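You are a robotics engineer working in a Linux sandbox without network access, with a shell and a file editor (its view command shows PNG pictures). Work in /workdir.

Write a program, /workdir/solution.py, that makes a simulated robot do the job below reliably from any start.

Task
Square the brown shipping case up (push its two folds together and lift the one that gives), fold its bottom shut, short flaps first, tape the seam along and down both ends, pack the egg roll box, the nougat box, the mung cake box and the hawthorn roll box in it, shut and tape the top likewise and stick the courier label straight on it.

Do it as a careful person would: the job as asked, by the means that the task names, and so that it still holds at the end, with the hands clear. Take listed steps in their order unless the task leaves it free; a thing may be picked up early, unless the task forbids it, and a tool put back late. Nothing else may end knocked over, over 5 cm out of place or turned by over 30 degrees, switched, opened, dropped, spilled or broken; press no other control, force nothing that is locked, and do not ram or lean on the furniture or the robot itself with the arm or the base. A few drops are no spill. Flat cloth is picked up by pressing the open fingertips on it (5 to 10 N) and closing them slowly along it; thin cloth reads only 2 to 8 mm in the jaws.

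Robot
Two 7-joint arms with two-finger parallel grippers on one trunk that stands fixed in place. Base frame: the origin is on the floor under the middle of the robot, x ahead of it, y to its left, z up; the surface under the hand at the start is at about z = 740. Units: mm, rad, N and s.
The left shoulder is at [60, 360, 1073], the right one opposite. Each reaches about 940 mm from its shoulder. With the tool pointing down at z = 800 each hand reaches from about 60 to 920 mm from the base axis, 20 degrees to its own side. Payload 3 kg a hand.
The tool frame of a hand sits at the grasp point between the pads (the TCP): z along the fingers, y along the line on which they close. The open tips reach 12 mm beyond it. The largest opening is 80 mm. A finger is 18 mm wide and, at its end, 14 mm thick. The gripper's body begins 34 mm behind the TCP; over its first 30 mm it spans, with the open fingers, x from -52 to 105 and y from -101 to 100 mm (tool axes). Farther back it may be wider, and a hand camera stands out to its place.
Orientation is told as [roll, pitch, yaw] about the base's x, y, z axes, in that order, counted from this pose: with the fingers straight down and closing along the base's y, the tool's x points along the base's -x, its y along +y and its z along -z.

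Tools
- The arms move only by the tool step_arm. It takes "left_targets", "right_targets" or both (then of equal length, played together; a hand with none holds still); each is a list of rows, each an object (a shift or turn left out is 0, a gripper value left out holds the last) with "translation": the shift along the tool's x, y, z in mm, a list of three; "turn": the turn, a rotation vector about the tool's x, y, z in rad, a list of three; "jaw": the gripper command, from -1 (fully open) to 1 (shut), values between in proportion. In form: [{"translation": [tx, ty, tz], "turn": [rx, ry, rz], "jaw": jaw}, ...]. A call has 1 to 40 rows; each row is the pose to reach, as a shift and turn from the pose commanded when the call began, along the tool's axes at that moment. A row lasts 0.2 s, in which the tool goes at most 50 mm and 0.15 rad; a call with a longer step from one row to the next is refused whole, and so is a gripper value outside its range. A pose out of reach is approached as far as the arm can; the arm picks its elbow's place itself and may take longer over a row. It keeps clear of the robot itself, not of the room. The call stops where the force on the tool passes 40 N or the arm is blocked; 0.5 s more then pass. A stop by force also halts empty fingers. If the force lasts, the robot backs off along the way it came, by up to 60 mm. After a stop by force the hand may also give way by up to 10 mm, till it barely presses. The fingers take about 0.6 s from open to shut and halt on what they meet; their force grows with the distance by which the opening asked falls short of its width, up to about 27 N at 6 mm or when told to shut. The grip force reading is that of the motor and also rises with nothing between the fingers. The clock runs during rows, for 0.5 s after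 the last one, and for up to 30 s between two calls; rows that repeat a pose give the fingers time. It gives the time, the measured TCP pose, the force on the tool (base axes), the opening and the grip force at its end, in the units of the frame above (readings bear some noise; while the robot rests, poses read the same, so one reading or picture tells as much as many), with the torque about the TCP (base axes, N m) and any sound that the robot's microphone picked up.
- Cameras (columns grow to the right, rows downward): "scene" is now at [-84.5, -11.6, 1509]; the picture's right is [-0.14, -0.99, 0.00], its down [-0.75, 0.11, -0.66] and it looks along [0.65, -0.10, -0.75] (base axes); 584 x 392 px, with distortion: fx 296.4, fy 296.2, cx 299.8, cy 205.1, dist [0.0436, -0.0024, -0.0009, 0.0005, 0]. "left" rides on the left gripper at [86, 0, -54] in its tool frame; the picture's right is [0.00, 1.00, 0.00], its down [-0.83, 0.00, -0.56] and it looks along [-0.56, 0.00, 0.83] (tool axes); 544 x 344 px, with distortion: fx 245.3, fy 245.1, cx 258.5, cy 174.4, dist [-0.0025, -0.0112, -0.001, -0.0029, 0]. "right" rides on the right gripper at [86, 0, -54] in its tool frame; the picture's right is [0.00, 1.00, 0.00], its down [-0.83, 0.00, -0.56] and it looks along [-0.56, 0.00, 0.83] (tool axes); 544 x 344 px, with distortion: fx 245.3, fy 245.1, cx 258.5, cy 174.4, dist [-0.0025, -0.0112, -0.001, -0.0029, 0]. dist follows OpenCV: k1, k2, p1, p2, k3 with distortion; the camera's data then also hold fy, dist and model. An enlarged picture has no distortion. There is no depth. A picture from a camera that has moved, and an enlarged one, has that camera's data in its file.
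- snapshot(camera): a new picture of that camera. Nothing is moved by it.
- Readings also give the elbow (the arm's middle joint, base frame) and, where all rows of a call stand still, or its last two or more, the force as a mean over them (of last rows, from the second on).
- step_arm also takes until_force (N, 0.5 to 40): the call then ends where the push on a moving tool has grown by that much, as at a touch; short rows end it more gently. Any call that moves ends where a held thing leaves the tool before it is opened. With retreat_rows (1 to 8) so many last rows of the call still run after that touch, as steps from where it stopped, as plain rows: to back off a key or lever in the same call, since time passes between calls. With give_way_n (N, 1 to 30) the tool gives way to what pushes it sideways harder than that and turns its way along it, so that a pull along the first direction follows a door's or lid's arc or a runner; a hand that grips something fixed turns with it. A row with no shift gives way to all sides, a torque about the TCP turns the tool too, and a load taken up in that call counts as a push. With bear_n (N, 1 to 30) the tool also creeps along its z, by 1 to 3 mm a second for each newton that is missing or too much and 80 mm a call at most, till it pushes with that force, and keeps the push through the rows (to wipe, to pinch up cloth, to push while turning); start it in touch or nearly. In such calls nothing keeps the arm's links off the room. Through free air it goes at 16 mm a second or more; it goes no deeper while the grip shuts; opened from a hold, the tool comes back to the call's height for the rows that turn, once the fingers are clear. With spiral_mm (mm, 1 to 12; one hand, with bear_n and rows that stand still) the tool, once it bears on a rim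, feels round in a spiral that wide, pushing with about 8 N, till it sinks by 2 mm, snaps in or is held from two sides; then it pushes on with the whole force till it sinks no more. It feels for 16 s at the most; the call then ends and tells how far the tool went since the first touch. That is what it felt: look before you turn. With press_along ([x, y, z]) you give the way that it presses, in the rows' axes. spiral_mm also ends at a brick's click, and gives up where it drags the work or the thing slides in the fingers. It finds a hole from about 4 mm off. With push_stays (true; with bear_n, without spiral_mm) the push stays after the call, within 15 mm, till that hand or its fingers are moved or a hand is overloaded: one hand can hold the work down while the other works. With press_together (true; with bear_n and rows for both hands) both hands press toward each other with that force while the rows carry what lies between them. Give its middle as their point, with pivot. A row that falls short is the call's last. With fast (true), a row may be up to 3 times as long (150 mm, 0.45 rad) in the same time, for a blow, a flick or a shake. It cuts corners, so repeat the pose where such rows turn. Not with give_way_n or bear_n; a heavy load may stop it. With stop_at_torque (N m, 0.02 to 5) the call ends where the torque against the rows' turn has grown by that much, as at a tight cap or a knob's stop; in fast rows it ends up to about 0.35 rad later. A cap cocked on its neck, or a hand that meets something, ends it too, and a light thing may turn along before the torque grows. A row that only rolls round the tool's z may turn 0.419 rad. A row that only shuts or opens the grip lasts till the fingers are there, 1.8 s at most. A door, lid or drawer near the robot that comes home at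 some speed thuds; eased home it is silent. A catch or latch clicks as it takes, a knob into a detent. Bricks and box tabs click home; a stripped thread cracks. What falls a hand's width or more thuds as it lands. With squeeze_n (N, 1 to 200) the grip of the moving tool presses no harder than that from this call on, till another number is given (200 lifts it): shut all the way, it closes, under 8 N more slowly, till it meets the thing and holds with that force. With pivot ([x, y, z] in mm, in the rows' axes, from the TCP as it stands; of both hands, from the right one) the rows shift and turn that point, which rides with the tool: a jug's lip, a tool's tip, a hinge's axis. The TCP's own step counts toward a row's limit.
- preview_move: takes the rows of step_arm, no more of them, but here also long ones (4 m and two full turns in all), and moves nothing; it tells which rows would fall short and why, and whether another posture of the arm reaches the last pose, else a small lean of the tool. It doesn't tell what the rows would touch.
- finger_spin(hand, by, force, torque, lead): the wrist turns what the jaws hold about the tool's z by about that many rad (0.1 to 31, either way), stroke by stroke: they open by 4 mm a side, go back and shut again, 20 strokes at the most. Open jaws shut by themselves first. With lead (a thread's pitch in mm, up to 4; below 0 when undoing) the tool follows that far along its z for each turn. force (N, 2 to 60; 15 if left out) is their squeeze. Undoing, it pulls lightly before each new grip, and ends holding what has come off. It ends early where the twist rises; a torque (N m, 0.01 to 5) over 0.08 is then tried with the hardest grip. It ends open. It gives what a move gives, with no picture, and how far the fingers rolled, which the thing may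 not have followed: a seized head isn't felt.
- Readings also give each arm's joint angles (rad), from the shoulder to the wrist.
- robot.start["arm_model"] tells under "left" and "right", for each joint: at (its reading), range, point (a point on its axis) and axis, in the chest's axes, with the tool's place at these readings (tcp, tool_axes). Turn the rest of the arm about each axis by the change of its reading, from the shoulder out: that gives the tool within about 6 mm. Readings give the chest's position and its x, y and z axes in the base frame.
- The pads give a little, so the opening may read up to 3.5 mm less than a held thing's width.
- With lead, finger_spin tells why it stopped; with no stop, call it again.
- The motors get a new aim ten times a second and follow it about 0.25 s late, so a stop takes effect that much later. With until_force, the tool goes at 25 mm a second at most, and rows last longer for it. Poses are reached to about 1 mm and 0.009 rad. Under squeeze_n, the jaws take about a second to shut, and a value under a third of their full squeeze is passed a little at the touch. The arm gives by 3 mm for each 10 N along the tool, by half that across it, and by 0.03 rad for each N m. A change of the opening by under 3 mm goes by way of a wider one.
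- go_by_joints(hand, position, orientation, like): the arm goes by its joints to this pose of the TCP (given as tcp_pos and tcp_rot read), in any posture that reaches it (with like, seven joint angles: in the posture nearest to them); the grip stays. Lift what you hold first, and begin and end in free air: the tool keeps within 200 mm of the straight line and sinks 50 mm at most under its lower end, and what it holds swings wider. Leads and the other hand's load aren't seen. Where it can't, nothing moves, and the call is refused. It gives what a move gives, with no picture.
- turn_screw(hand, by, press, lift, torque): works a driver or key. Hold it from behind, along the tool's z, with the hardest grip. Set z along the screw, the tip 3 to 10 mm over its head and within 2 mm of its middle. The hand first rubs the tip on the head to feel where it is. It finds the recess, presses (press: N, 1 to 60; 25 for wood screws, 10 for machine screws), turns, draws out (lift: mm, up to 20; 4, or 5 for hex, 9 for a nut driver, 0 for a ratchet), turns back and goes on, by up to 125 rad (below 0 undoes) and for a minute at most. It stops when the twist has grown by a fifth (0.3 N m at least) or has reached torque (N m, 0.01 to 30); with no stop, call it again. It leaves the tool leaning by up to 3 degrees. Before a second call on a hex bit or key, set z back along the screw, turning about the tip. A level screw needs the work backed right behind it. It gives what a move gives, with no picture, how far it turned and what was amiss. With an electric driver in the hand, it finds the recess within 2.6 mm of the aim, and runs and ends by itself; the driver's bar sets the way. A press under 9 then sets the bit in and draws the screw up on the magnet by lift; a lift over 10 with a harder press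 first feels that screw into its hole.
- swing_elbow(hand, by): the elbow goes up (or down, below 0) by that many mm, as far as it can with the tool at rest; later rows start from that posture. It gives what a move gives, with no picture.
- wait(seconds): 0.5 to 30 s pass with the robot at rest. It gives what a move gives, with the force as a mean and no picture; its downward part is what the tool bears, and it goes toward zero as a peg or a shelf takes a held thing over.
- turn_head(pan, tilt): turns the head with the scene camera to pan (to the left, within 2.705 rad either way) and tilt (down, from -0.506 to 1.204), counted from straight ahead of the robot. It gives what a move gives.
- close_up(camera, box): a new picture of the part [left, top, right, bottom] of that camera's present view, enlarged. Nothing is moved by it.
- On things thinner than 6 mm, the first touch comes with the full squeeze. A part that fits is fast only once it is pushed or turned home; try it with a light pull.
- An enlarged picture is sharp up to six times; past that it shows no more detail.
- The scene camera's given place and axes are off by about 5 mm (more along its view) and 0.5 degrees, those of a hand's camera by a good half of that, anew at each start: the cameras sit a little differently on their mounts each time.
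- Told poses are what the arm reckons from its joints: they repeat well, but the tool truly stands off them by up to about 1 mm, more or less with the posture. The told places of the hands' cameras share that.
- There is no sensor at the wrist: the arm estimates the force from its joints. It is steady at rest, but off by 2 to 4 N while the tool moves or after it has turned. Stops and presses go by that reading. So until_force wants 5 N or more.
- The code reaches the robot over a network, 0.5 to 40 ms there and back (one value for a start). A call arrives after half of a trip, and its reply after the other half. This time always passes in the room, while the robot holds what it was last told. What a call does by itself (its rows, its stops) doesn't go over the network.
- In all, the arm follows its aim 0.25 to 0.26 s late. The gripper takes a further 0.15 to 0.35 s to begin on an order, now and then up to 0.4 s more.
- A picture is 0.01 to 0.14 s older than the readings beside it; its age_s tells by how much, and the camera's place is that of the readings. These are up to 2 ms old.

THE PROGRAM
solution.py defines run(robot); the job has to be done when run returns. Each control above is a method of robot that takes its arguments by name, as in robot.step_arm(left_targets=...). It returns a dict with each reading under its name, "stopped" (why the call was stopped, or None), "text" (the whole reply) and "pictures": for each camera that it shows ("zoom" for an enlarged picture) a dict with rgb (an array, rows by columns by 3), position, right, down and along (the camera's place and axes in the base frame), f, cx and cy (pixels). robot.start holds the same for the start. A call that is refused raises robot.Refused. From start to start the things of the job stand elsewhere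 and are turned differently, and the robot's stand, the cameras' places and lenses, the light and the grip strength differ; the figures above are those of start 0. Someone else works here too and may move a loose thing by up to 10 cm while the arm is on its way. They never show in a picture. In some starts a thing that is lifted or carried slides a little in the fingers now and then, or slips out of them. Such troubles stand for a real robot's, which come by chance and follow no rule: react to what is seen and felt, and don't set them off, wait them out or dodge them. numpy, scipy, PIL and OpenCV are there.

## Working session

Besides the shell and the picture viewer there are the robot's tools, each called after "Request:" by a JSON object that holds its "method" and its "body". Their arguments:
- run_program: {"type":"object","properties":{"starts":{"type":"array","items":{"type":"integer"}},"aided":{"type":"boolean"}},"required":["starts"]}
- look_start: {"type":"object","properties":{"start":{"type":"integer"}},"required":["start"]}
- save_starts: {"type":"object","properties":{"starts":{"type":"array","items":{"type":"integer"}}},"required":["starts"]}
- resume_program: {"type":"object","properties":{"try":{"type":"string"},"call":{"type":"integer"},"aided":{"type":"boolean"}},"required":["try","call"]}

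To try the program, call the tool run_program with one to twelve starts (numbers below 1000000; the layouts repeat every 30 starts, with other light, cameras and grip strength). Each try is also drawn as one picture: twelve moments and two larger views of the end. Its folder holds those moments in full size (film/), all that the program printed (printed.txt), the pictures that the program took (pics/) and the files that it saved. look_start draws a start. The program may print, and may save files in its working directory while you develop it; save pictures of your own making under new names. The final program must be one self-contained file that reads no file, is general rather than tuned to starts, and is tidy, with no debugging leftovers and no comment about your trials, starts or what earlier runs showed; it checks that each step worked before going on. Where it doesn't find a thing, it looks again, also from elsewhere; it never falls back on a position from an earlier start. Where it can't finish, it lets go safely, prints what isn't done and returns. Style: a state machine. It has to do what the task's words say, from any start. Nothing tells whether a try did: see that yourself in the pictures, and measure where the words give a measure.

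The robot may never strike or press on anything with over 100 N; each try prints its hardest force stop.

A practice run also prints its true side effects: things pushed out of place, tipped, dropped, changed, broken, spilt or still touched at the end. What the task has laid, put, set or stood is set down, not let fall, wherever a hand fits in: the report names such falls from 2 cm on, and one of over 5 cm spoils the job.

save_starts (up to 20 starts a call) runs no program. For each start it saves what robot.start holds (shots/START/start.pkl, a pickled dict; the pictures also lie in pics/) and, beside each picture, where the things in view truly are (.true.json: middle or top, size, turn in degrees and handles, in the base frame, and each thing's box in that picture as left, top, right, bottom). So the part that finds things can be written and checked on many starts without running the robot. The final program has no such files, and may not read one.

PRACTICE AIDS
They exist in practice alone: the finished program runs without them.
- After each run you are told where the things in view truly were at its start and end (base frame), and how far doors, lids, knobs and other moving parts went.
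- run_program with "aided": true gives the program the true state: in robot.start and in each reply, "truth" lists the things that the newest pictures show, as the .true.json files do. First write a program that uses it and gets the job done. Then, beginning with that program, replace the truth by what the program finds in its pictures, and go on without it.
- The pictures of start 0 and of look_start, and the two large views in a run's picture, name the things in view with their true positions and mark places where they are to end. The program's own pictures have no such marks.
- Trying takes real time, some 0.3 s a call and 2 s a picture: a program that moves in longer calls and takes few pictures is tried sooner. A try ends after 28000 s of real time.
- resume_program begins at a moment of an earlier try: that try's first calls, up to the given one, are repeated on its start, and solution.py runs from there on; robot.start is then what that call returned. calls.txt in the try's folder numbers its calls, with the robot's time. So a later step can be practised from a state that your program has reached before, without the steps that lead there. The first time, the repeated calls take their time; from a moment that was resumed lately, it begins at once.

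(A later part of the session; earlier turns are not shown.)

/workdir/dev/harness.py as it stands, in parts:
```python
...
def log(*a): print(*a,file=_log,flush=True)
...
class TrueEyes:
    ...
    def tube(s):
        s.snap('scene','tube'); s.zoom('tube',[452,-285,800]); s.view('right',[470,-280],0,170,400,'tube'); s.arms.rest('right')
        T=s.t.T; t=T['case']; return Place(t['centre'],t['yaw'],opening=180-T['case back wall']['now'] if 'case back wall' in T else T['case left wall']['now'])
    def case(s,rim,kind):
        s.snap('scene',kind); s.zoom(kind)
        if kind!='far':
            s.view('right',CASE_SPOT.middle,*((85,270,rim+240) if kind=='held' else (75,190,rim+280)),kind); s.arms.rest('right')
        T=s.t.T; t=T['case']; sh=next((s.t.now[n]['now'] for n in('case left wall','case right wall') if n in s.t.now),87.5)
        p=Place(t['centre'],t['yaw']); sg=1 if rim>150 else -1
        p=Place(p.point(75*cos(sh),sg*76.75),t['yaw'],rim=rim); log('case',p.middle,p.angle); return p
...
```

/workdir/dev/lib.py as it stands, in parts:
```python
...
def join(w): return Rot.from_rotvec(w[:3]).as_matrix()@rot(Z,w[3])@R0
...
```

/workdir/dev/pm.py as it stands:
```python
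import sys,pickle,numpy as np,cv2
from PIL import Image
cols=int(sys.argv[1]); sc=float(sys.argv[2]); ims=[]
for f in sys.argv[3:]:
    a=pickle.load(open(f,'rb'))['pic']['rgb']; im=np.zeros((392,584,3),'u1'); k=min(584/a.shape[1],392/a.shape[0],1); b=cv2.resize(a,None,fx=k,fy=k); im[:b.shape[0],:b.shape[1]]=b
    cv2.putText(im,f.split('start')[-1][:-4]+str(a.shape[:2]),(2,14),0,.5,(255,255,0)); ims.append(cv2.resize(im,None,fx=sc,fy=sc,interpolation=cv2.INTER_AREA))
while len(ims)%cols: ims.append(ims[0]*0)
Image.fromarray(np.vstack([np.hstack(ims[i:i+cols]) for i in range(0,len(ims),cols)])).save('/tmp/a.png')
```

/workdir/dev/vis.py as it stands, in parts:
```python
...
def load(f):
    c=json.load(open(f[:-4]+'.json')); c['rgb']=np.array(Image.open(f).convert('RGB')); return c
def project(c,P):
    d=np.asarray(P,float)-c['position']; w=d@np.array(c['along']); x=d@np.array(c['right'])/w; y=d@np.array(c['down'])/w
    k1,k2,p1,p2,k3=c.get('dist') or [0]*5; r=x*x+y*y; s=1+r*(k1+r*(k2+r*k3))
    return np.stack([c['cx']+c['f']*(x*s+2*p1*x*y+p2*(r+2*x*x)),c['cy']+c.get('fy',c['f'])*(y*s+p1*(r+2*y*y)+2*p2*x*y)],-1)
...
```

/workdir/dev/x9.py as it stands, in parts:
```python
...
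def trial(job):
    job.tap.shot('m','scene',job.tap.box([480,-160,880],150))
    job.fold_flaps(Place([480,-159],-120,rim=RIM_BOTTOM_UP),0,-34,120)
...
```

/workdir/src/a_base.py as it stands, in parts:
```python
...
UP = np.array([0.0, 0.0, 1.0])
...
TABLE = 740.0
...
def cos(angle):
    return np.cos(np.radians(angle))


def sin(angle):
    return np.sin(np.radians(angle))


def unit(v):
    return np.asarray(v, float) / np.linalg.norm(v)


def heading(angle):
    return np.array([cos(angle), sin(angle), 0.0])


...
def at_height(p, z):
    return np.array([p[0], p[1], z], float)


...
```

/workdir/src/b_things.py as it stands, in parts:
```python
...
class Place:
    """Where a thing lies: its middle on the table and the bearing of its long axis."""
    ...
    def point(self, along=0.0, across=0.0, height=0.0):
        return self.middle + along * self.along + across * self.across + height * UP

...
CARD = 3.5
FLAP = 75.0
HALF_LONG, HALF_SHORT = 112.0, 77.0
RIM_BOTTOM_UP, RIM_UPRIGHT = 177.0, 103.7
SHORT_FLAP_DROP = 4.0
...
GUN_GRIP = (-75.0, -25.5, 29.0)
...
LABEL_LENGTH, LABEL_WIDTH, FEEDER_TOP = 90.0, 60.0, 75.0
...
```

View /tmp/a.png

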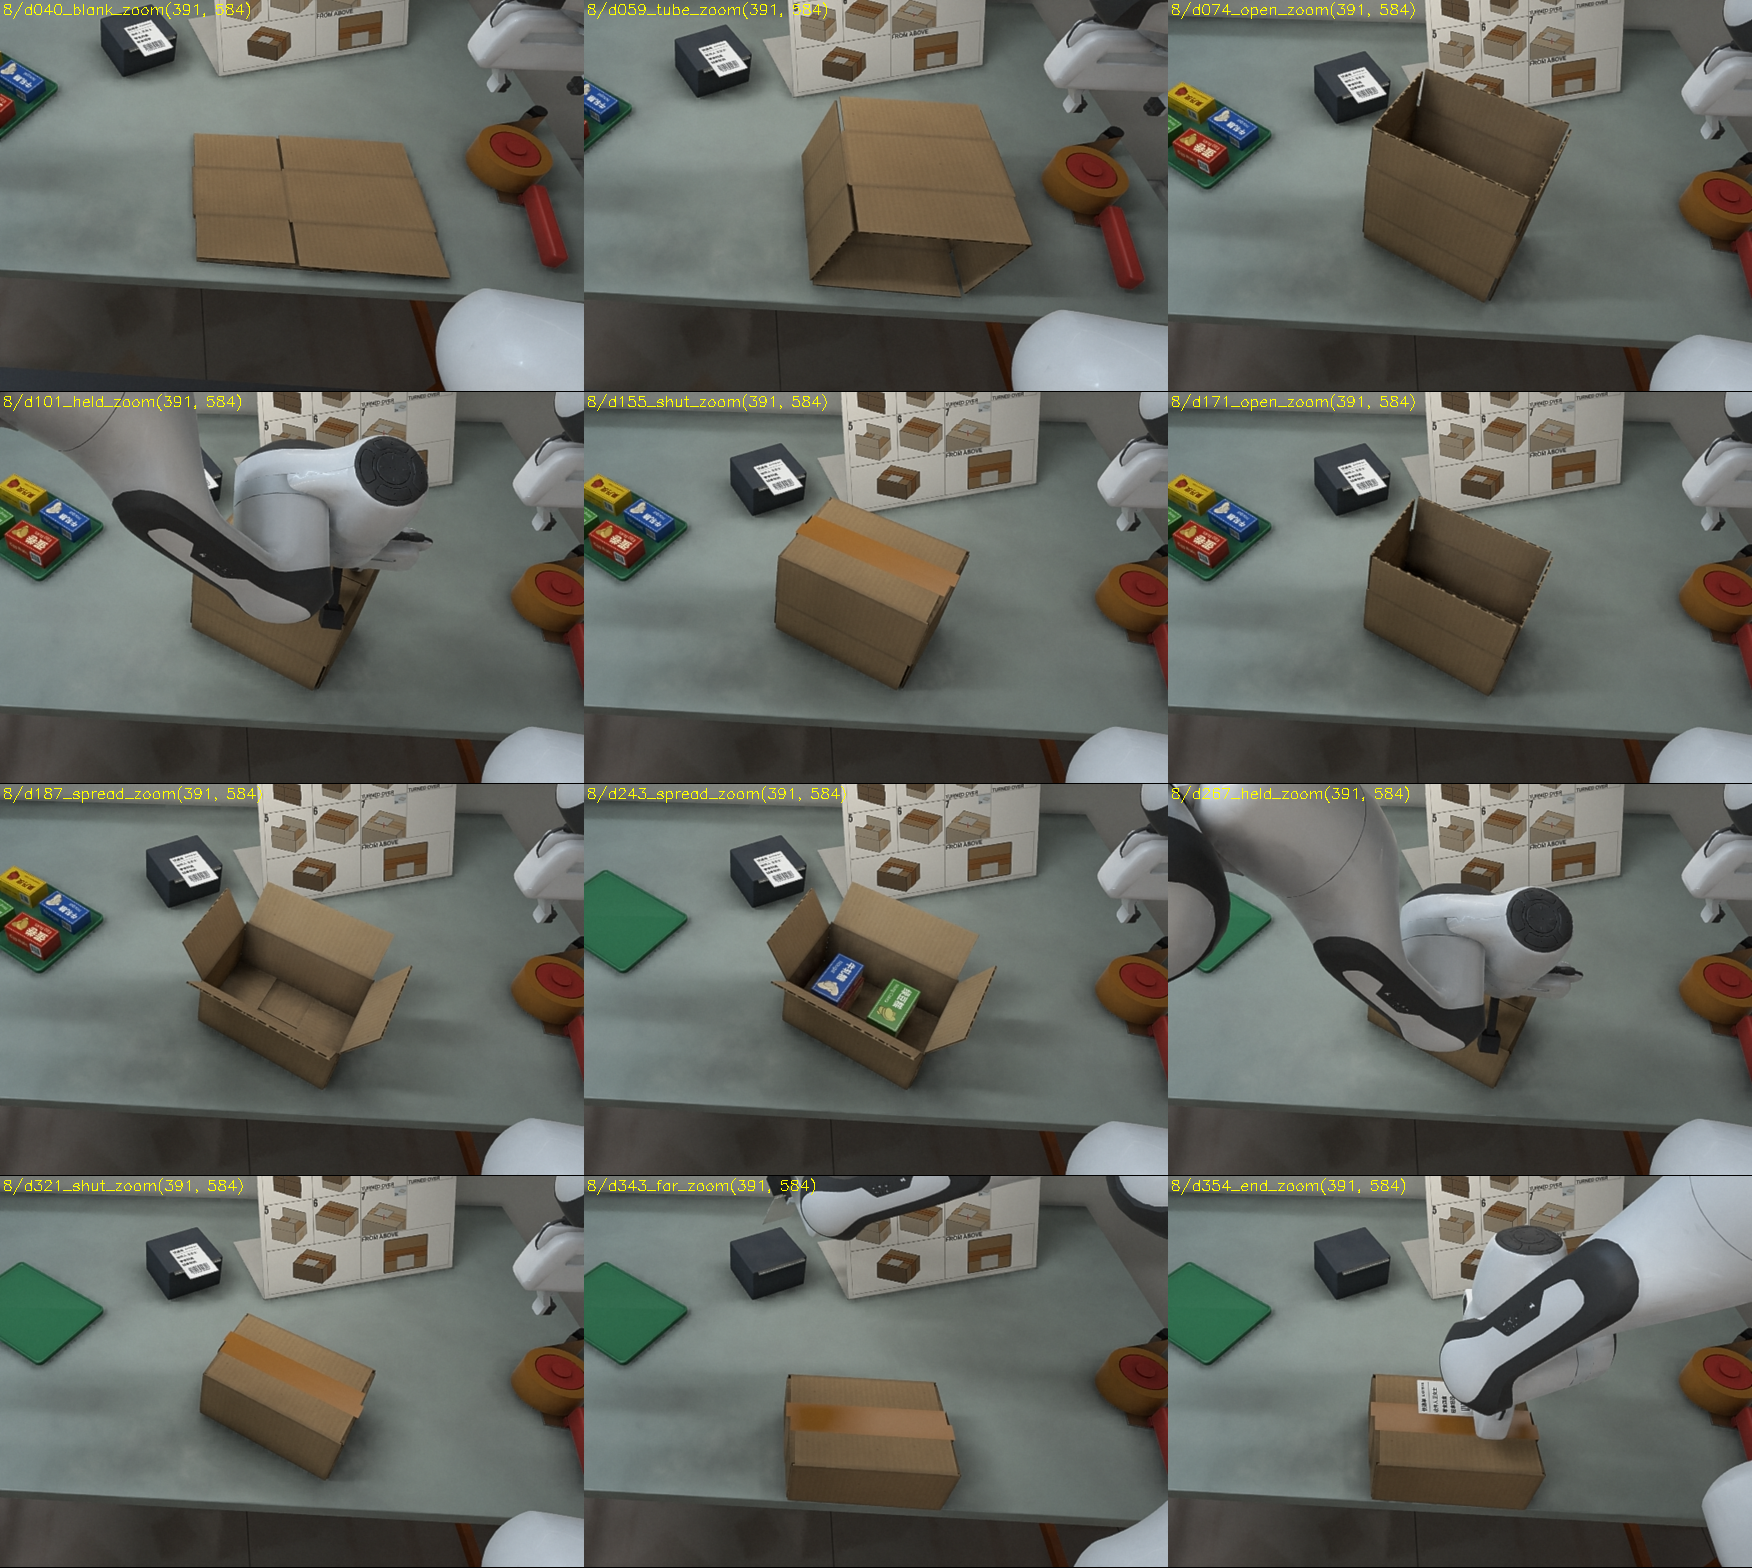

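```bash
cd /workdir && R=runs/069_start8; python3 dev/pm.py 4 0.8 $R/d004* $R/d006* $R/d020* $R/d031* $R/d033* $R/d035* $R/d061* $R/d076* $R/d103* $R/d157* $R/d173* $R/d245* $R/d269* $R/d323* $R/d337* $R/d194* $R/d206* $R/d218* $R/d230* $R/d018*
```

```text
(no output)
```

View /tmp/a.png

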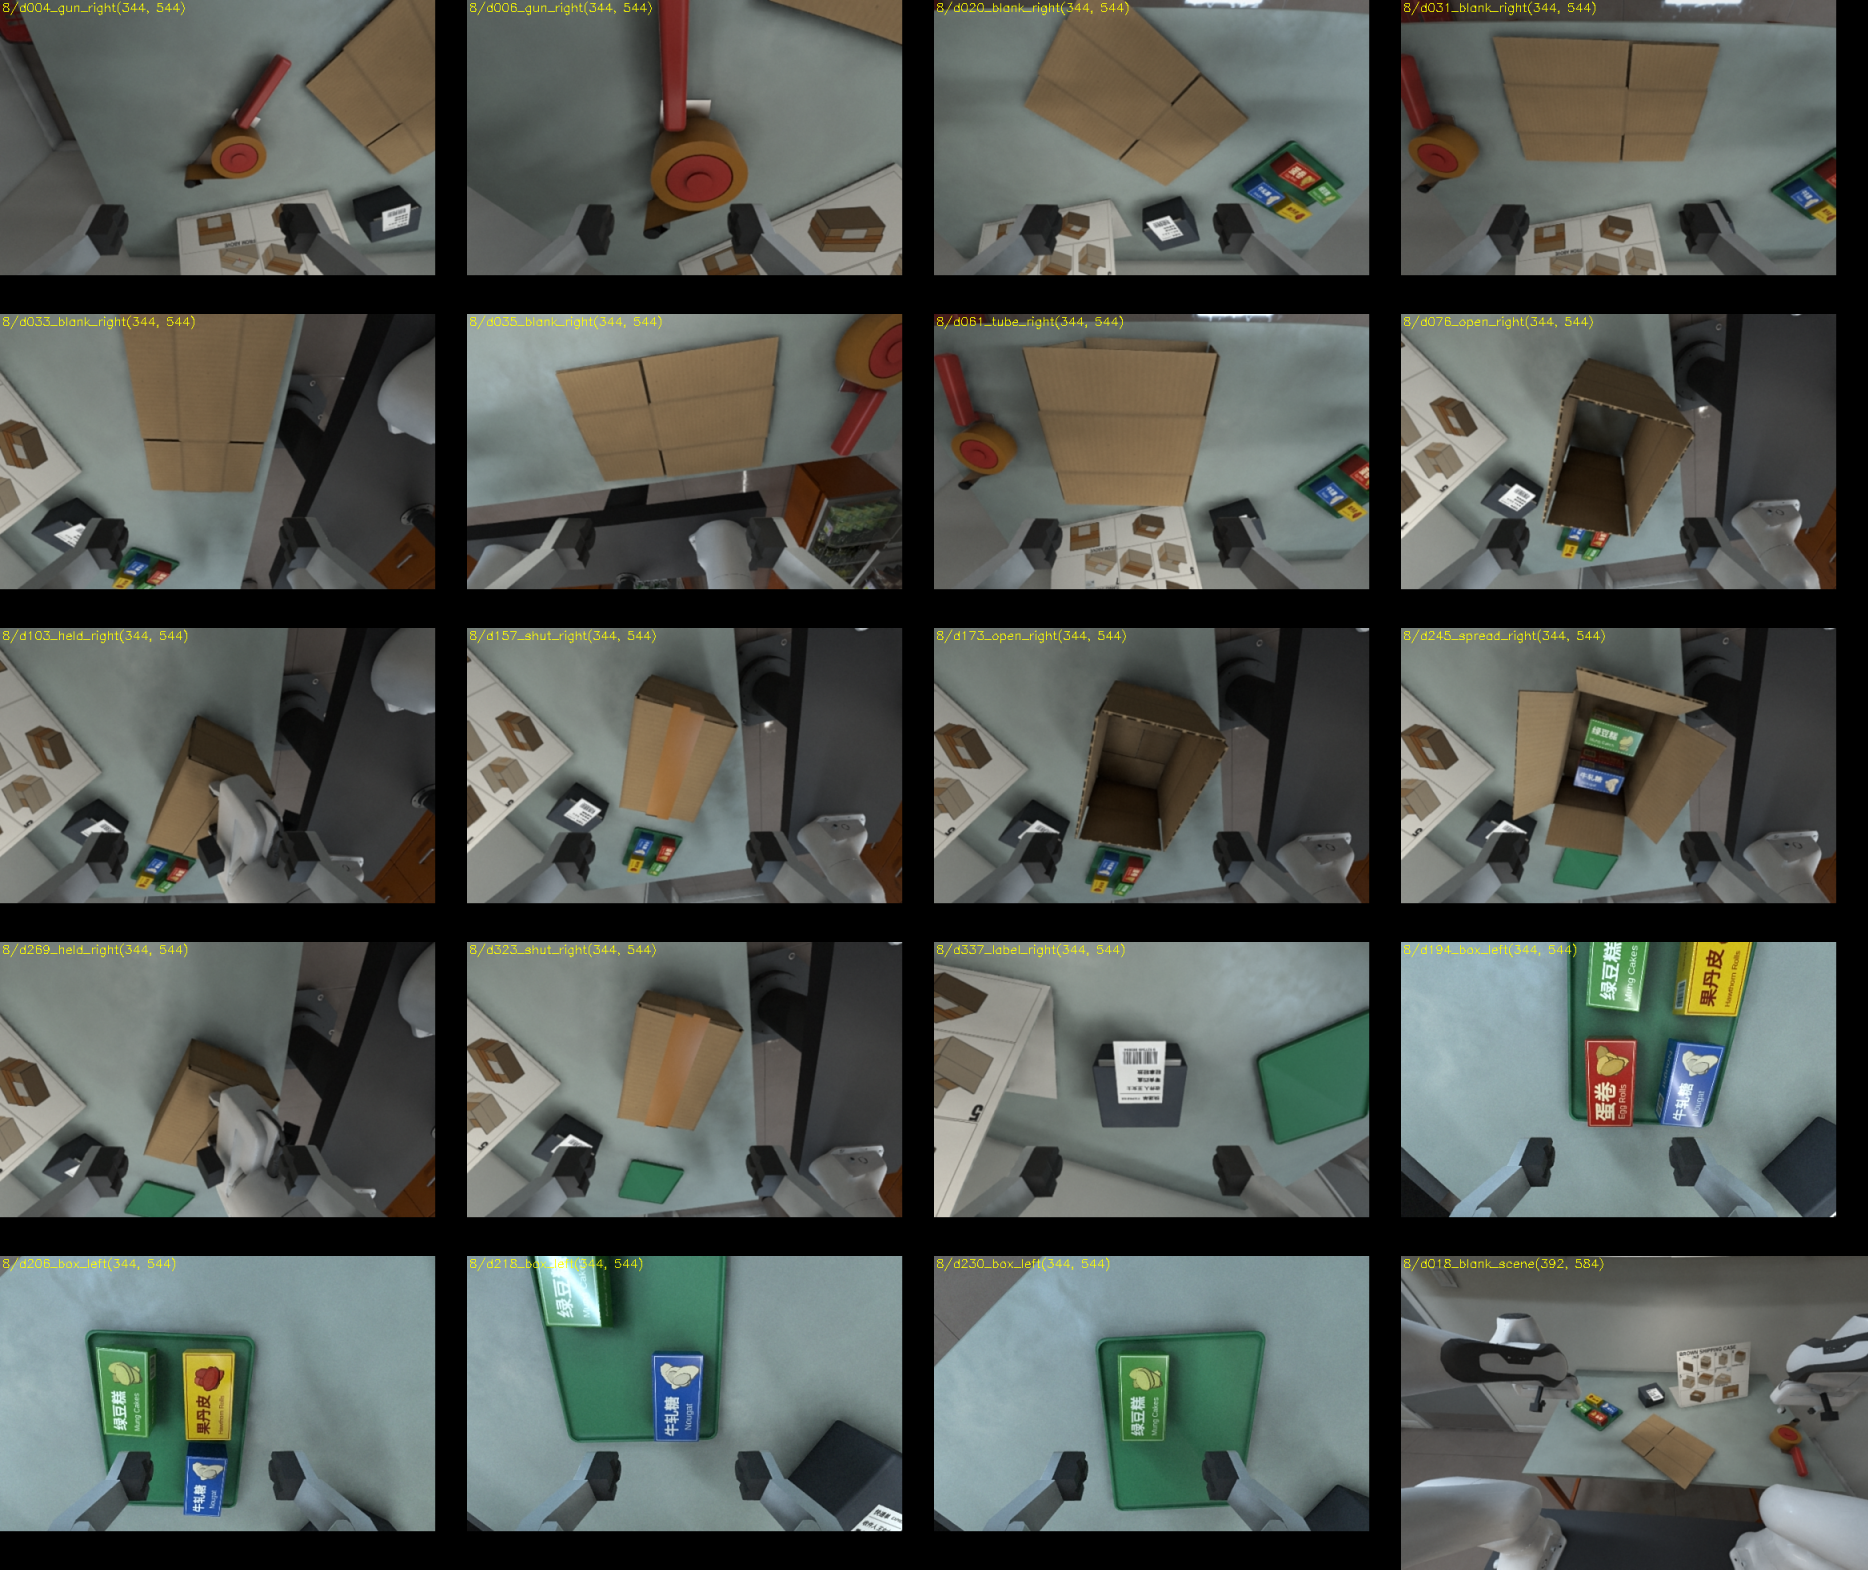

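```bash
cd /workdir && cat > dev/v0.py <<'E'
import sys,glob,pickle,json; sys.path.insert(0,'dev')
from vis import *
np.set_printoptions(precision=2)
a=pickle.load(open('runs/069_start8/d073_open_scene.pkl','rb'))['pic']; b=pickle.load(open('runs/069_start8/d074_open_zoom.pkl','rb'))['pic']
for p in(a,b): print({k:v for k,v in p.items() if k!='rgb'})
import collections; S=collections.defaultdict(list)
def samp(c,t,z,su,sv,du=0,dv=0):
    y=np.radians(t['yaw']); U=np.array([np.cos(y),np.sin(y),0]); V=np.array([-U[1],U[0],0])
    u,v=np.meshgrid(np.linspace(-su,su,15)+du,np.linspace(-sv,sv,15)+dv); P=np.r_[t['centre'][:2],z]+u.reshape(-1,1)*U+v.reshape(-1,1)*V
    q=project(c,P).round().astype(int); h,w=c['rgb'].shape[:2]
    if (q<0).any() or (q>=[w,h]).any() or ('scene' not in c['n'] and (q[:,1]>245).any()): return None
    return c['rgb'][q[:,1],q[:,0]].astype(float)
for s in range(20):
    T={}
    for f in glob.glob(f'shots/{s}/pics/*.true.json'):
        for t in json.load(open(f))['things']: T[t['name']]=t
    for cam in('scene','left','right'):
        c=load(f'shots/{s}/pics/000_{cam}.png'); c['n']=cam
        x,y=np.meshgrid(np.arange(310,720,10),np.arange(-600,350,10)); P=np.c_[x.ravel(),y.ravel(),740+0*x.ravel()]; q=project(c,P).round().astype(int); h,w=c['rgb'].shape[:2]
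        ok=(q>=0).all(1)&(q<[w,h]).all(1)&((P-c['position'])@c['along']>100); px=np.log(c['rgb'][q[ok,1],q[ok,0]]+8.)
        ch=px[:,[0,2]]-px[:,[1]]; near=np.linalg.norm(ch-[-.08,-.04],axis=1)<.18; tb=np.median(px[near],0); S['table abs'].append([*(tb[[0,2]]-tb[1]),np.exp(tb[1]),near.mean()])
        def add(n,v):
            if v is None: return
            l=np.log(v+8)-tb; S[n].append(np.median(np.c_[l[:,0]-l[:,1],l[:,2]-l[:,1],l.max(1)],0))
        for n,t in T.items():
            if n.endswith('box'): add(n,samp(c,t,t['foot_top_z'][1],40,18))
            if n=='brown shipping case': add('card',samp(c,t,750,60,60,70))
            if n=='red tape gun': add('hub',samp(c,t,798,15,15,37.8,5.6)); add('roll',samp(c,t,792,3,3,37.8,5.6+47))
            if n=='green order tray': add('tray',samp(c,t,748,4,4))
            if n=='courier label': add('label',samp(c,t,815,22,36)); add('feeder',samp(c,t,815,30,10,0,75))
            if 'leaflet' in n: add('leaflet',samp(c,t,873,100,5))
for n,v in S.items(): v=np.array(v); print(f'{n:18}',len(v),np.percentile(v,5,0),np.median(v,0),np.percentile(v,95,0))
E
python3 dev/v0.py
```

```text
{'position': array([ -82.3,    5. , 1511.4]), 'right': array([ 0.06, -1.  ,  0.  ]), 'down': array([-0.73, -0.04, -0.68]), 'along': array([ 0.68,  0.04, -0.73]), 'f': 240.6, 'cx': 299.8, 'cy': 205.1, 'fy': 240.4, 'dist': array([ 0.04, -0.  , -0.  ,  0.  ,  0.  ]), 'model': 'radial', 'age_s': 0.105}
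{'position': array([ -82.2,    5.1, 1511.4]), 'right': array([ 0.06, -1.  ,  0.  ]), 'down': array([-0.73, -0.04, -0.68]), 'along': array([ 0.68,  0.04, -0.73]), 'f': 545.4, 'cx': 154.2, 'cy': 157.9, 'age_s': 0.102}
table abs          60 [ -0.12  -0.11 122.     0.48] [ -0.07  -0.05 148.     0.6 ] [ -0.02   0.01 174.67   0.76]
card               20 [ 0.25 -0.28 -0.05] [ 0.26 -0.26  0.05] [ 0.28 -0.25  0.12]
egg roll box       36 [ 0.45 -0.32  0.09] [ 0.65 -0.23  0.18] [ 0.83 -0.09  0.38]
nougat box         36 [-0.37  0.26 -0.01] [-0.26  0.4   0.1 ] [-0.03  0.51  0.26]
mung cake box      39 [-0.38 -0.61 -0.11] [-0.32 -0.53 -0.04] [-0.14 -0.33  0.13]
hawthorn roll box  35 [ 0.24 -1.45  0.16] [ 0.26 -1.24  0.34] [ 0.28 -0.96  0.43]
label              40 [0.05 0.01 0.37] [0.07 0.03 0.47] [0.1  0.06 0.6 ]
feeder             35 [-0.01  0.07 -0.64] [ 0.01  0.1  -0.52] [ 0.03  0.12 -0.4 ]
tray               38 [-0.58 -0.97 -0.62] [-0.41 -0.23 -0.4 ] [0.3  0.21 0.29]
hub                19 [-0.   -0.12 -0.1 ] [ 1.07 -0.08  0.01] [1.11 0.01 0.11]
roll               17 [ 0.12 -0.73 -0.32] [ 0.47 -0.64  0.01] [ 0.88 -0.09  0.17]
leaflet            8 [ 0.08 -0.02 -0.15] [ 0.1  -0.01  0.35] [0.11 0.03 0.48]
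```

```bash
cd /workdir && cat > src/c1_pictures.py <<'E'


# ---------------------------------------------------------------- pictures

def ramp(value, low, high):
    return np.clip((value - low) / (high - low), 0, 1)


# How much each pixel of a view looks like a thing, from 0 to 1.
COLOURS = {
    "card": lambda v: ramp(np.minimum(v.red, -v.blue), 0, 0.26),
    "gun": lambda v: ramp(v.red + v.blue, 0.1, 0.8),
    "label": lambda v: ramp(v.light, -0.45, 0.4),
    "stuck label": lambda v: ramp(v.light, -0.1, 0.3) * ramp(v.red - v.blue, 0.5, 0.15),
    "egg roll box": lambda v: ramp(v.red + v.blue, 0, 0.5),
    "nougat box": lambda v: ramp(v.blue, 0.1, 0.45),
    "mung cake box": lambda v: np.minimum.reduce([ramp(v.red - v.blue, -0.5, 0.1), ramp(v.blue, -0.1, -0.5),
                                                  ramp(v.red, 0.1, -0.2)]),
    "hawthorn roll box": lambda v: ramp(v.blue, -0.45, -1.1) * ramp(v.red, -0.2, 0.1),
}


class View:
    """A picture with its camera. Its colours are logarithms of ratios to the table's colour in the same picture.

    The mount is how far the camera truly sits off its given place: a shift and a turn in its own axes."""

    def __init__(self, picture, mount):
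        self.picture = picture
        self.mount = mount
        self.size = np.array(picture["rgb"].shape[1::-1])
        self.axes = np.c_[picture["right"], picture["down"], picture["along"]]
        logs = np.log(cv2.GaussianBlur(picture["rgb"].astype(np.float32), (0, 0), 0.6) + 8)
        logs -= self.table_colour(logs)
        self.red, self.blue, self.light = logs[..., 0] - logs[..., 1], logs[..., 2] - logs[..., 1], logs.max(axis=2)

    def table_colour(self, logs):
        x, y = np.mgrid[310:900:8, -750:450:8].reshape(2, -1)
        pixels = self.project(np.c_[x, y, np.full(len(x), TABLE)])
        column, row = pixels[self.shows(pixels)].astype(int).T
        samples = logs[row, column] if len(row) > 50 else logs.reshape(-1, 3)
        cast = samples[:, ::2] - samples[:, 1:2]
        usual = np.array([-0.07, -0.05])
        for width in (0.18, 0.08, 0.05):
            distance = np.linalg.norm(cast - usual, axis=1)
            alike = distance < max(width, np.percentile(distance, 5))
            usual = np.median(cast[alike], axis=0)
        return np.median(samples[alike], axis=0)

    def depth(self, points):
        return np.maximum((points - self.picture["position"]) @ self.axes[:, 2], 20)

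    def project(self, points, mount=None):
        mount, lens = self.mount if mount is None else mount, self.picture
        own = (points - lens["position"]) @ self.axes - mount[:3]
        own = own - np.cross(np.radians(mount[3:]), own)
        x, y = np.moveaxis(own[..., :2] / np.maximum(own[..., 2:], 20), -1, 0)
        k1, k2, p1, p2, _ = lens.get("dist", np.zeros(5))
        r2 = np.minimum(x * x + y * y, 2.5)
        scale = 1 + r2 * (k1 + r2 * k2)
        return np.stack([lens["cx"] + lens["f"] * (x * scale + 2 * p1 * x * y + p2 * (r2 + 2 * x * x)),
                         lens["cy"] + lens.get("fy", lens["f"]) * (y * scale + 2 * p2 * x * y + p1 * (r2 + 2 * y * y))], -1)

    def shows(self, pixels):
        return ((pixels >= 2) & (pixels < self.size - 2)).all(axis=-1)

    @staticmethod
    def sample(image, pixels):
        pixels = np.atleast_3d(pixels).astype(np.float32)
        return cv2.remap(image.astype(np.float32), pixels[..., 0], pixels[..., 1], cv2.INTER_LINEAR)

    def outline(self, solids, spacing):
        """Points on the outline of convex solids, as weights on their corners, and the outward normals there."""
        corners = np.vstack(solids)
        pixels = self.project(corners).astype(np.float32)
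        firsts = np.cumsum([0] + [len(solid) for solid in solids])
        hulls = [a + cv2.convexHull(pixels[a:b], returnPoints=False)[:, 0] for a, b in zip(firsts, firsts[1:])]
        weights, normals, way = [], [], 0.0
        for hull in hulls:
            for i, j in zip(hull, np.roll(hull, -1)):
                side = pixels[j] - pixels[i]
                normal = np.array([side[1], -side[0]]) / max(np.linalg.norm(side), 1e-6)
                length = np.linalg.norm(side) * self.depth(corners[i]) / self.picture["f"]
                for share in np.arange(way, length, spacing) / max(length, 1e-6):
                    beside = tuple(map(float, pixels[i] + share * side + 1.5 * normal))
                    if all(cv2.pointPolygonTest(pixels[other], beside, False) < 0 for other in hulls):
                        weights.append(np.bincount([i, j], [1 - share, share], len(corners)))
                        normals.append(normal)
                way = (way - length) % spacing
        return np.reshape(weights, (-1, len(corners))), np.reshape(normals, (-1, 2))

    def edges(self, image, solids, reach):
        """Where the image steps down within reach mm of the outline: weights, normals, pixels, and the share found."""
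        weights, normals = self.outline(solids, 5)
        points = weights @ np.vstack(solids)
        pixels = self.project(points)
        shown = self.shows(pixels)
        if shown.sum() < 8:
            return weights[:0], normals[:0], pixels[:0], 0.0
        weights, normals, pixels = weights[shown], normals[shown], pixels[shown]
        width = max(1.5, reach * self.picture["f"] / self.depth(points).mean())
        offsets = np.arange(-int(4 * width), int(4 * width) + 1) / 4
        places = pixels[:, None] + offsets[:, None] * normals[:, None]
        step = sum(self.sample(image, places - d * normals[:, None]) - self.sample(image, places + d * normals[:, None])
                   for d in (0.7, 1.5)) / 2
        best = (step * (1 - 0.3 * (offsets / width) ** 2)).argmax(axis=1)
        rows = np.arange(len(best))
        good = (step[rows, best] > 0.25) & self.shows(places[rows, best]) & (np.abs(offsets[best]) < offsets[-1])
        return weights[good], normals[good], places[rows, best][good], good.sum() / max(shown.sum(), len(shown) / 2)


def search(view, colour, model, start, reach, step, turns):
    """The place near start at which a model's outline best borders a colour; values begin with x, y and angle."""
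    scale = view.picture["f"] / view.depth(at_height(start, TABLE + 50))
    image = cv2.GaussianBlur(COLOURS[colour](view), (0, 0), max(0.5, step * scale / 2.5))
    x, y = (np.arange(-int(r / step), int(r / step) + 1) * step for r in np.broadcast_to(reach, 2))
    shifts = np.stack(np.meshgrid(x, y, [0.0]), -1).reshape(-1, 1, 3)
    best = -np.inf, None
    for by in turns:
        values = np.array(start, float)
        values[2] += by
        solids = model(values)
        weights, normals = view.outline(solids, 2 * step)
        points = weights @ np.vstack(solids) + shifts
        pixels = view.project(points)
        aside = normals * (0.8 * step * view.picture["f"] / view.depth(points))[..., None]
        scores = ((view.sample(image, pixels - aside) - view.sample(image, pixels + aside))
                  * view.shows(pixels + aside)).mean(axis=1)
        values[:2] += shifts[scores.argmax(), 0, :2]
        if scores.max() > best[0]:
            best = scores.max(), values
    return best[1]


def fit(views, colour, model, start, spread, reach, mounts=()):
    """Fits a model's outline to the edges of a colour; tells the values and the share of the outline that was found.

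    Each value may differ from its start by about its spread. The given camera mounts are corrected along the way."""
    images = [COLOURS[colour](view) for view in views]
    count = len(start)
    prior = np.r_[start, np.zeros(6 * len(mounts))]
    spread = np.r_[spread, [3, 3, 4, 0.4, 0.4, 0.4] * len(mounts)]
    values = np.concatenate([start, *mounts]).astype(float)
    for width in np.geomspace(reach, 3, 5):
        found = [view.edges(image, model(values[:count]), width) for view, image in zip(views, images)]

        def misses(trial):
            for mount, part in zip(mounts, trial[count:].reshape(-1, 6)):
                mount[:] = part
            corners = np.vstack(model(trial[:count]))
            return np.concatenate([((view.project(weights @ corners) - pixels) * normals).sum(axis=1)
                                   for view, (weights, normals, pixels, _) in zip(views, found)]
                                  + [(trial - prior) / spread])

        values = least_squares(misses, values, loss="cauchy", f_scale=width / 4, x_scale=spread, max_nfev=15).x
        misses(values)
    return values[:count], min(view.edges(image, model(values[:count]), 3)[3] for view, image in zip(views, images))


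# ---------------------------------------------------------------- shapes

def block(place, along, across, height):
    return np.array([place.point(a, b, h) for a in along for b in across for h in height])


def sheet(edge, reach):
    """A piece of card that runs from an edge (two points) along a vector."""
    half = unit(np.cross(edge[1] - edge[0], reach)) * CARD / 2
    return np.array([end + part * reach + side * half for end in edge for part in (0, 1) for side in (-1, 1)])


def gun_shape(values):
    """The red parts of the gun: the hub of its roll and its handle."""
    gun = Place(values[:2], values[2])
    return [np.array([gun.point(HUB_R * cos(a), HUB_R * sin(a), HUB_Z) for a in range(0, 360, 15)]),
            np.array([gun.point(u, GUN_GRIP[1] + HW * side, 29 + HH * up) for u in (H0, H1)
                      for side, up in ((-1, -0.7), (-1, 0.7), (-0.6, 1), (0.6, 1), (1, 0.7), (1, -0.7), (0.6, -1), (-0.6, -1))])]
HUB_R, HUB_Z, HW, HH, H0, H1 = 36.0, 57.0, 11.0, 16.0, -189.0, -60.0


def label_shape(values):
    """Values: x, y, angle and height."""
    return [block(Place(values[:2], values[2]), (-LABEL_LENGTH / 2, LABEL_LENGTH / 2), (-LABEL_WIDTH / 2, LABEL_WIDTH / 2),
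                  values[3:4])]


def box_shape(values):
    """Values: x, y, angle, the height of its foot, its width and its height."""
    foot, width, height = values[3:]
    return [block(Place(values[:2], values[2]), (-46, 46), (-width / 2, width / 2), (foot, foot + height))]


def blank_shape(values):
    blank = Place(values[:2], values[2])
    return [block(blank, (-BL0, BL1), (-50.5, 50.5), (BZ0, BZ1)), block(blank, (-BF0, BF1), (-BW, BW), (BZ0, BZ1))]
BL0, BL1, BF0, BF1, BW, BZ0, BZ1 = 186.0, 186.0, 183.0, 183.0, 125.5, 0.5, 9.0


def tube_shape(values):
    """The opened case lying on a long wall. Values: x and y of that wall's middle, angle and the ends' slope."""
    tube = Place(values[:2], values[2])
    rise = 150 * (tube.along * cos(values[3]) + UP * sin(values[3]))
    ring = [tube.point(a, 0, CARD) + k * rise for a, k in ((-110, 0), (110, 0), (110, 1), (-110, 1))]
    solids = []
    for start, end, length in zip(ring, ring[1:] + ring[:1], (LW, SW) * 2):
        way = unit(end - start)
        middle = (start + end) / 2 + np.cross(tube.across, way) * CARD / 2
        for half, width in ((np.linalg.norm(end - start) / 2, 50.5), (length, LE if length == LW else SE)):
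            solids.append(sheet([middle + side * half * way - width * tube.across for side in (-1, 1)], 2 * width * tube.across))
    return solids
LW, SW, LE, SE = 109.0, 72.0, 125.5, 121.5


def case_shape(values, rim):
    """The standing case. Values: x, y, angle, shear of the ends, sway of the lower flaps, and the upper flaps' angles.

    The flaps are the far, near, right and left ones; their angles count inward from upright."""
    case = Place(values[:2], values[2])
    slant = heading(values[2] + 90 + values[3])
    solids = [np.array([case.point(a * (HALF_LONG + CARD / 2), 0, h) + b * (HALF_SHORT + CARD / 2) * slant
                        for a in (-1, 1) for b in (-1, 1) for h in (rim - 101, rim - CARD / 2)])]
    for angle, side, is_long in zip(values[5:], (1, -1, 1, -1), (True, True, False, False)):
        out, way = (side * slant, LW * case.along) if is_long else (side * case.along, SW * slant)
        hinge, drop = case.middle + out * (HALF_SHORT if is_long else HALF_LONG), 0 if is_long else SHORT_FLAP_DROP
        edge = np.array([hinge - way, hinge + way])
        solids.append(sheet(edge + (rim - drop) * UP, FLAP * (UP * cos(angle) - out * sin(angle))))
        if rim == RIM_BOTTOM_UP:
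            solids.append(sheet(edge + (rim - 101 + drop) * UP, -FLAP * UP + (values[4] * case.across if is_long else 0)))
    return solids
E
cat > dev/v1.py <<'E'
import sys,glob,pickle,json,time,re
exec(''.join(open(f).read() for f in sorted(glob.glob('src/[abc]*.py'))))
from PIL import Image
np.set_printoptions(precision=1,suppress=True,linewidth=200)
def D(f):
    d=pickle.load(open(f,'rb')); d['T']={t['name'].replace('brown shipping ',''):t for t in d['truth']}; d['f']=f; return d
def draw(v,solids,tag='',crop=None):
    im=cv2.resize(v.picture['rgb'],None,fx=2,fy=2,interpolation=cv2.INTER_CUBIC); w,n=v.outline(solids,5)
    for p in v.project(w@np.vstack(solids)): cv2.circle(im,tuple(((p+.25)*2*16).astype(int).tolist()),16,(0,255,255),-1,cv2.LINE_AA,4)
    c=v.project(np.vstack(solids)); m=((c.min(0)+c.max(0))).astype(int); r=int(max(np.ptp(c,axis=0).max()*1.15,60)); r=min(r,450)
    im=cv2.getRectSubPix(im,(2*r,2*r),tuple(map(float,np.clip(m,0,np.array(im.shape[1::-1])-1)))); im=cv2.resize(im,(450,450),interpolation=cv2.INTER_AREA); cv2.putText(im,tag,(2,14),0,.5,(255,255,0)); return im
def show(ims,cols=4,sc=1):
    ims=list(ims)
    while len(ims)%cols: ims.append(ims[0]*0)
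    Image.fromarray(cv2.resize(np.vstack([np.hstack(ims[i:i+cols]) for i in range(0,len(ims),cols)]),None,fx=sc,fy=sc,interpolation=cv2.INTER_AREA)).save('/tmp/a.png')
def true_blank(T):
    if 'case' in T: t=T['case']; return np.r_[Place(t['centre'],t['yaw']).point(73.5)[:2],t['yaw']]
def true_case(T,rim):
    if 'case' not in T: return None
    t=T['case']; sh=next((T[n]['now'] for n in('case left wall','case right wall') if n in T),87.5)
    return np.r_[Place(t['centre'],t['yaw']).point(75*cos(sh),(1 if rim>150 else -1)*76.75)[:2],t['yaw']]
def true_gun(T):
    if 'red tape gun' in T: t=T['red tape gun']; return np.r_[Place(t['centre'],t['yaw']).point(37.8,5.6)[:2],t['yaw']]
def tag(f): return re.sub(r'.*start|\.pkl','',f)
E
cat > dev/v2.py <<'E'
exec(open('dev/v1.py').read())
ims=[]
for r in sorted(glob.glob('runs/069_*')+glob.glob('runs/070_start4')):
    fs=sorted(glob.glob(r+'/d*blank_right.pkl'))[-3:]+glob.glob(r+'/d*blank_zoom.pkl')
    if len(fs)<4: continue
    ds=[D(f) for f in fs]; M={'right':np.zeros(6),'zoom':np.zeros(6)}; vs=[View(d['pic'],M[d['cam']]) for d in ds]; tr=next(x for x in(true_blank(d['T']) for d in ds) if x is not None)
    print(r,'truth',tr)
    for v,d in zip(vs,ds):
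        t=time.time(); s=search(v,'card',blank_shape,[480,-200,-90],(200,250),15,range(-90,90,8)); t1=time.time(); p,q=fit([v],'card',blank_shape,s,[50,50,20],20)
        print('  ',d['cam'],s,p-tr,'%.2f %.1f %.1f'%(q,t1-t,time.time()-t1))
    p,q=fit(vs,'card',blank_shape,p,[50,50,20],20,list(M.values())); print('   joint',p-tr,'%.2f'%q,*[np.round(m,2).tolist() for m in M.values()])
    def sh(x):
        global BL0,BL1,BF0,BF1,BW,BZ1
        BL0=BL1=x[3]; BF0,BF1,BW,BZ1=x[4:]; return blank_shape(x)
    x0=[186,183,183,125.5,9]; x,q=fit(vs,'card',sh,[*p,*x0],[50,50,20]+[5]*5,8,list(M.values())); print('   dims',x[:3]-tr,x[3:],'%.2f'%q); sh([*p,*x0])
    ims+=[draw(v,blank_shape(p)) for v in vs]
show(ims[:8])
E
python3 dev/v2.py
```

```text
runs/069_start19 truth [ 450.  -277.5  -90. ]
   right [ 450. -275.  -92.] [ 2.  -0.9  0.2] 0.87 0.2 0.1
   right [ 450. -290.  -92.] [-1.9 -7.2  0.7] 0.92 0.1 0.1
   right [ 450. -290.  -92.] [-1.6 -7.6  0.1] 0.84 0.2 0.1
   zoom [ 450. -290.  -92.] [ -1.3 -17.7   1. ] 0.89 0.1 0.1
   joint [ 0.2 -4.2 -0.4] 0.94 [8.93, -3.5, -4.66, -0.54, -1.33, 0.02] [13.54, -12.24, -3.93, -0.2, -1.31, 1.47]
   dims [ 0.4 -4.2  0.2] [182.9 179.6 180.  125.1  10.2] 0.94
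runs/069_start4 truth [ 447.  -285.5  -90. ]
   right [ 450. -290.  -92.] [0.6 0.7 0.1] 0.70 0.1 0.1
   right [ 450. -305.  -92.] [ -0.9 -13.6   0.9] 0.90 0.1 0.1
   right [ 450. -290.  -92.] [ 0.6 -8.4  0.3] 0.69 0.1 0.1
   zoom [ 450. -305.  -92.] [  0.  -12.7   0.6] 0.97 0.1 0.1
   joint [ 0.4 -3.5  1.2] 0.88 [3.84, -3.72, -7.91, -1.0, -0.19, -1.21] [26.67, -11.68, -17.03, -0.68, -2.21, -0.02]
   dims [ 0.6 -3.6  0.2] [182.6 179.3 179.4 124.8   8.1] 0.99
runs/069_start7 truth [ 452.4 -285.5  -92. ]
   right [ 450. -290.  -92.] [-7.2 -0.9  0.2] 0.80 0.2 0.1
   right [ 450. -290.  -92.] [-1.9 -8.3  1. ] 0.85 0.2 0.1
   right [ 450. -290.  -92.] [ 5.2 -7.   0.2] 0.80 0.1 0.1
   zoom [ 450. -275.  -92.] [-1.   2.5  1.5] 0.99 0.1 0.1
   joint [-0.9 -3.3 -0.1] 0.92 [4.41, -0.31, 6.61, -0.57, -0.92, -0.08] [4.42, -12.08, -7.89, -0.3, 0.09, 1.51]
   dims [-0.8 -3.5 -1.2] [183.8 180.6 180.5 126.2   8.4] 0.97
runs/069_start8 truth [ 451.4 -282.5  -92. ]
   right [ 450. -290.  -92.] [ 0.6 -5.3  0.4] 0.99 0.1 0.1
   right [ 450. -290.  -92.] [ 5.1 -0.6  1. ] 0.85 0.1 0.1
   right [ 450. -275.  -92.] [-1.3 -0.   0.2] 0.96 0.1 0.1
   zoom [ 450. -290.  -92.] [ -3.1 -16.7   1.1] 0.72 0.1 0.1
   joint [-0.6 -2.8 -0.5] 0.93 [14.69, -5.18, 2.24, -0.39, -1.53, 0.12] [6.32, -9.95, 12.0, -0.06, -0.35, 1.81]
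   dims [-0.5 -2.9 -0.3] [186.8 183.7 183.6 127.8   8.4] 0.92
runs/069_start9 truth [ 453.7 -286.5  -91. ]
   right [ 450. -290.  -92.] [-0.6 -1.2  0.5] 0.92 0.1 0.1
   right [ 450. -290.  -92.] [-0.1 -5.   0.6] 0.91 0.1 0.1
   right [ 450. -290.  -92.] [-0.4 -4.1  0.2] 0.98 0.1 0.1
   zoom [ 465. -290.  -92.] [ 3.9 -1.5  1.8] 0.96 0.1 0.1
   joint [-0.5 -2.7 -0.6] 0.92 [12.95, 0.75, -1.55, -0.03, -1.72, 0.13] [11.33, -17.45, -9.02, -0.41, -0.22, 2.28]
   dims [-0.5 -2.8  0.2] [185.7 182.5 182.5 128.1   4.6] 0.93
runs/070_start4 truth [ 447.  -285.5  -90. ]
   right [ 450. -290.  -92.] [0.6 0.8 0.1] 0.69 0.1 0.1
   right [ 450. -290.  -92.] [ -0.6 -13.    0.9] 0.90 0.1 0.1
   right [ 450. -290.  -92.] [ 0.6 -9.3  0.3] 0.68 0.1 0.1
   zoom [ 450. -305.  -92.] [ -0.  -12.7   0.6] 0.98 0.1 0.1
   joint [ 0.4 -4.  -0.6] 0.84 [11.9, -3.01, -7.37, -0.89, -1.5, 0.05] [10.24, -16.27, -13.56, -0.65, -1.18, 1.37]
   dims [ 0.7 -4.   0.3] [182.2 178.8 179.1 124.7   8.7] 0.98
```

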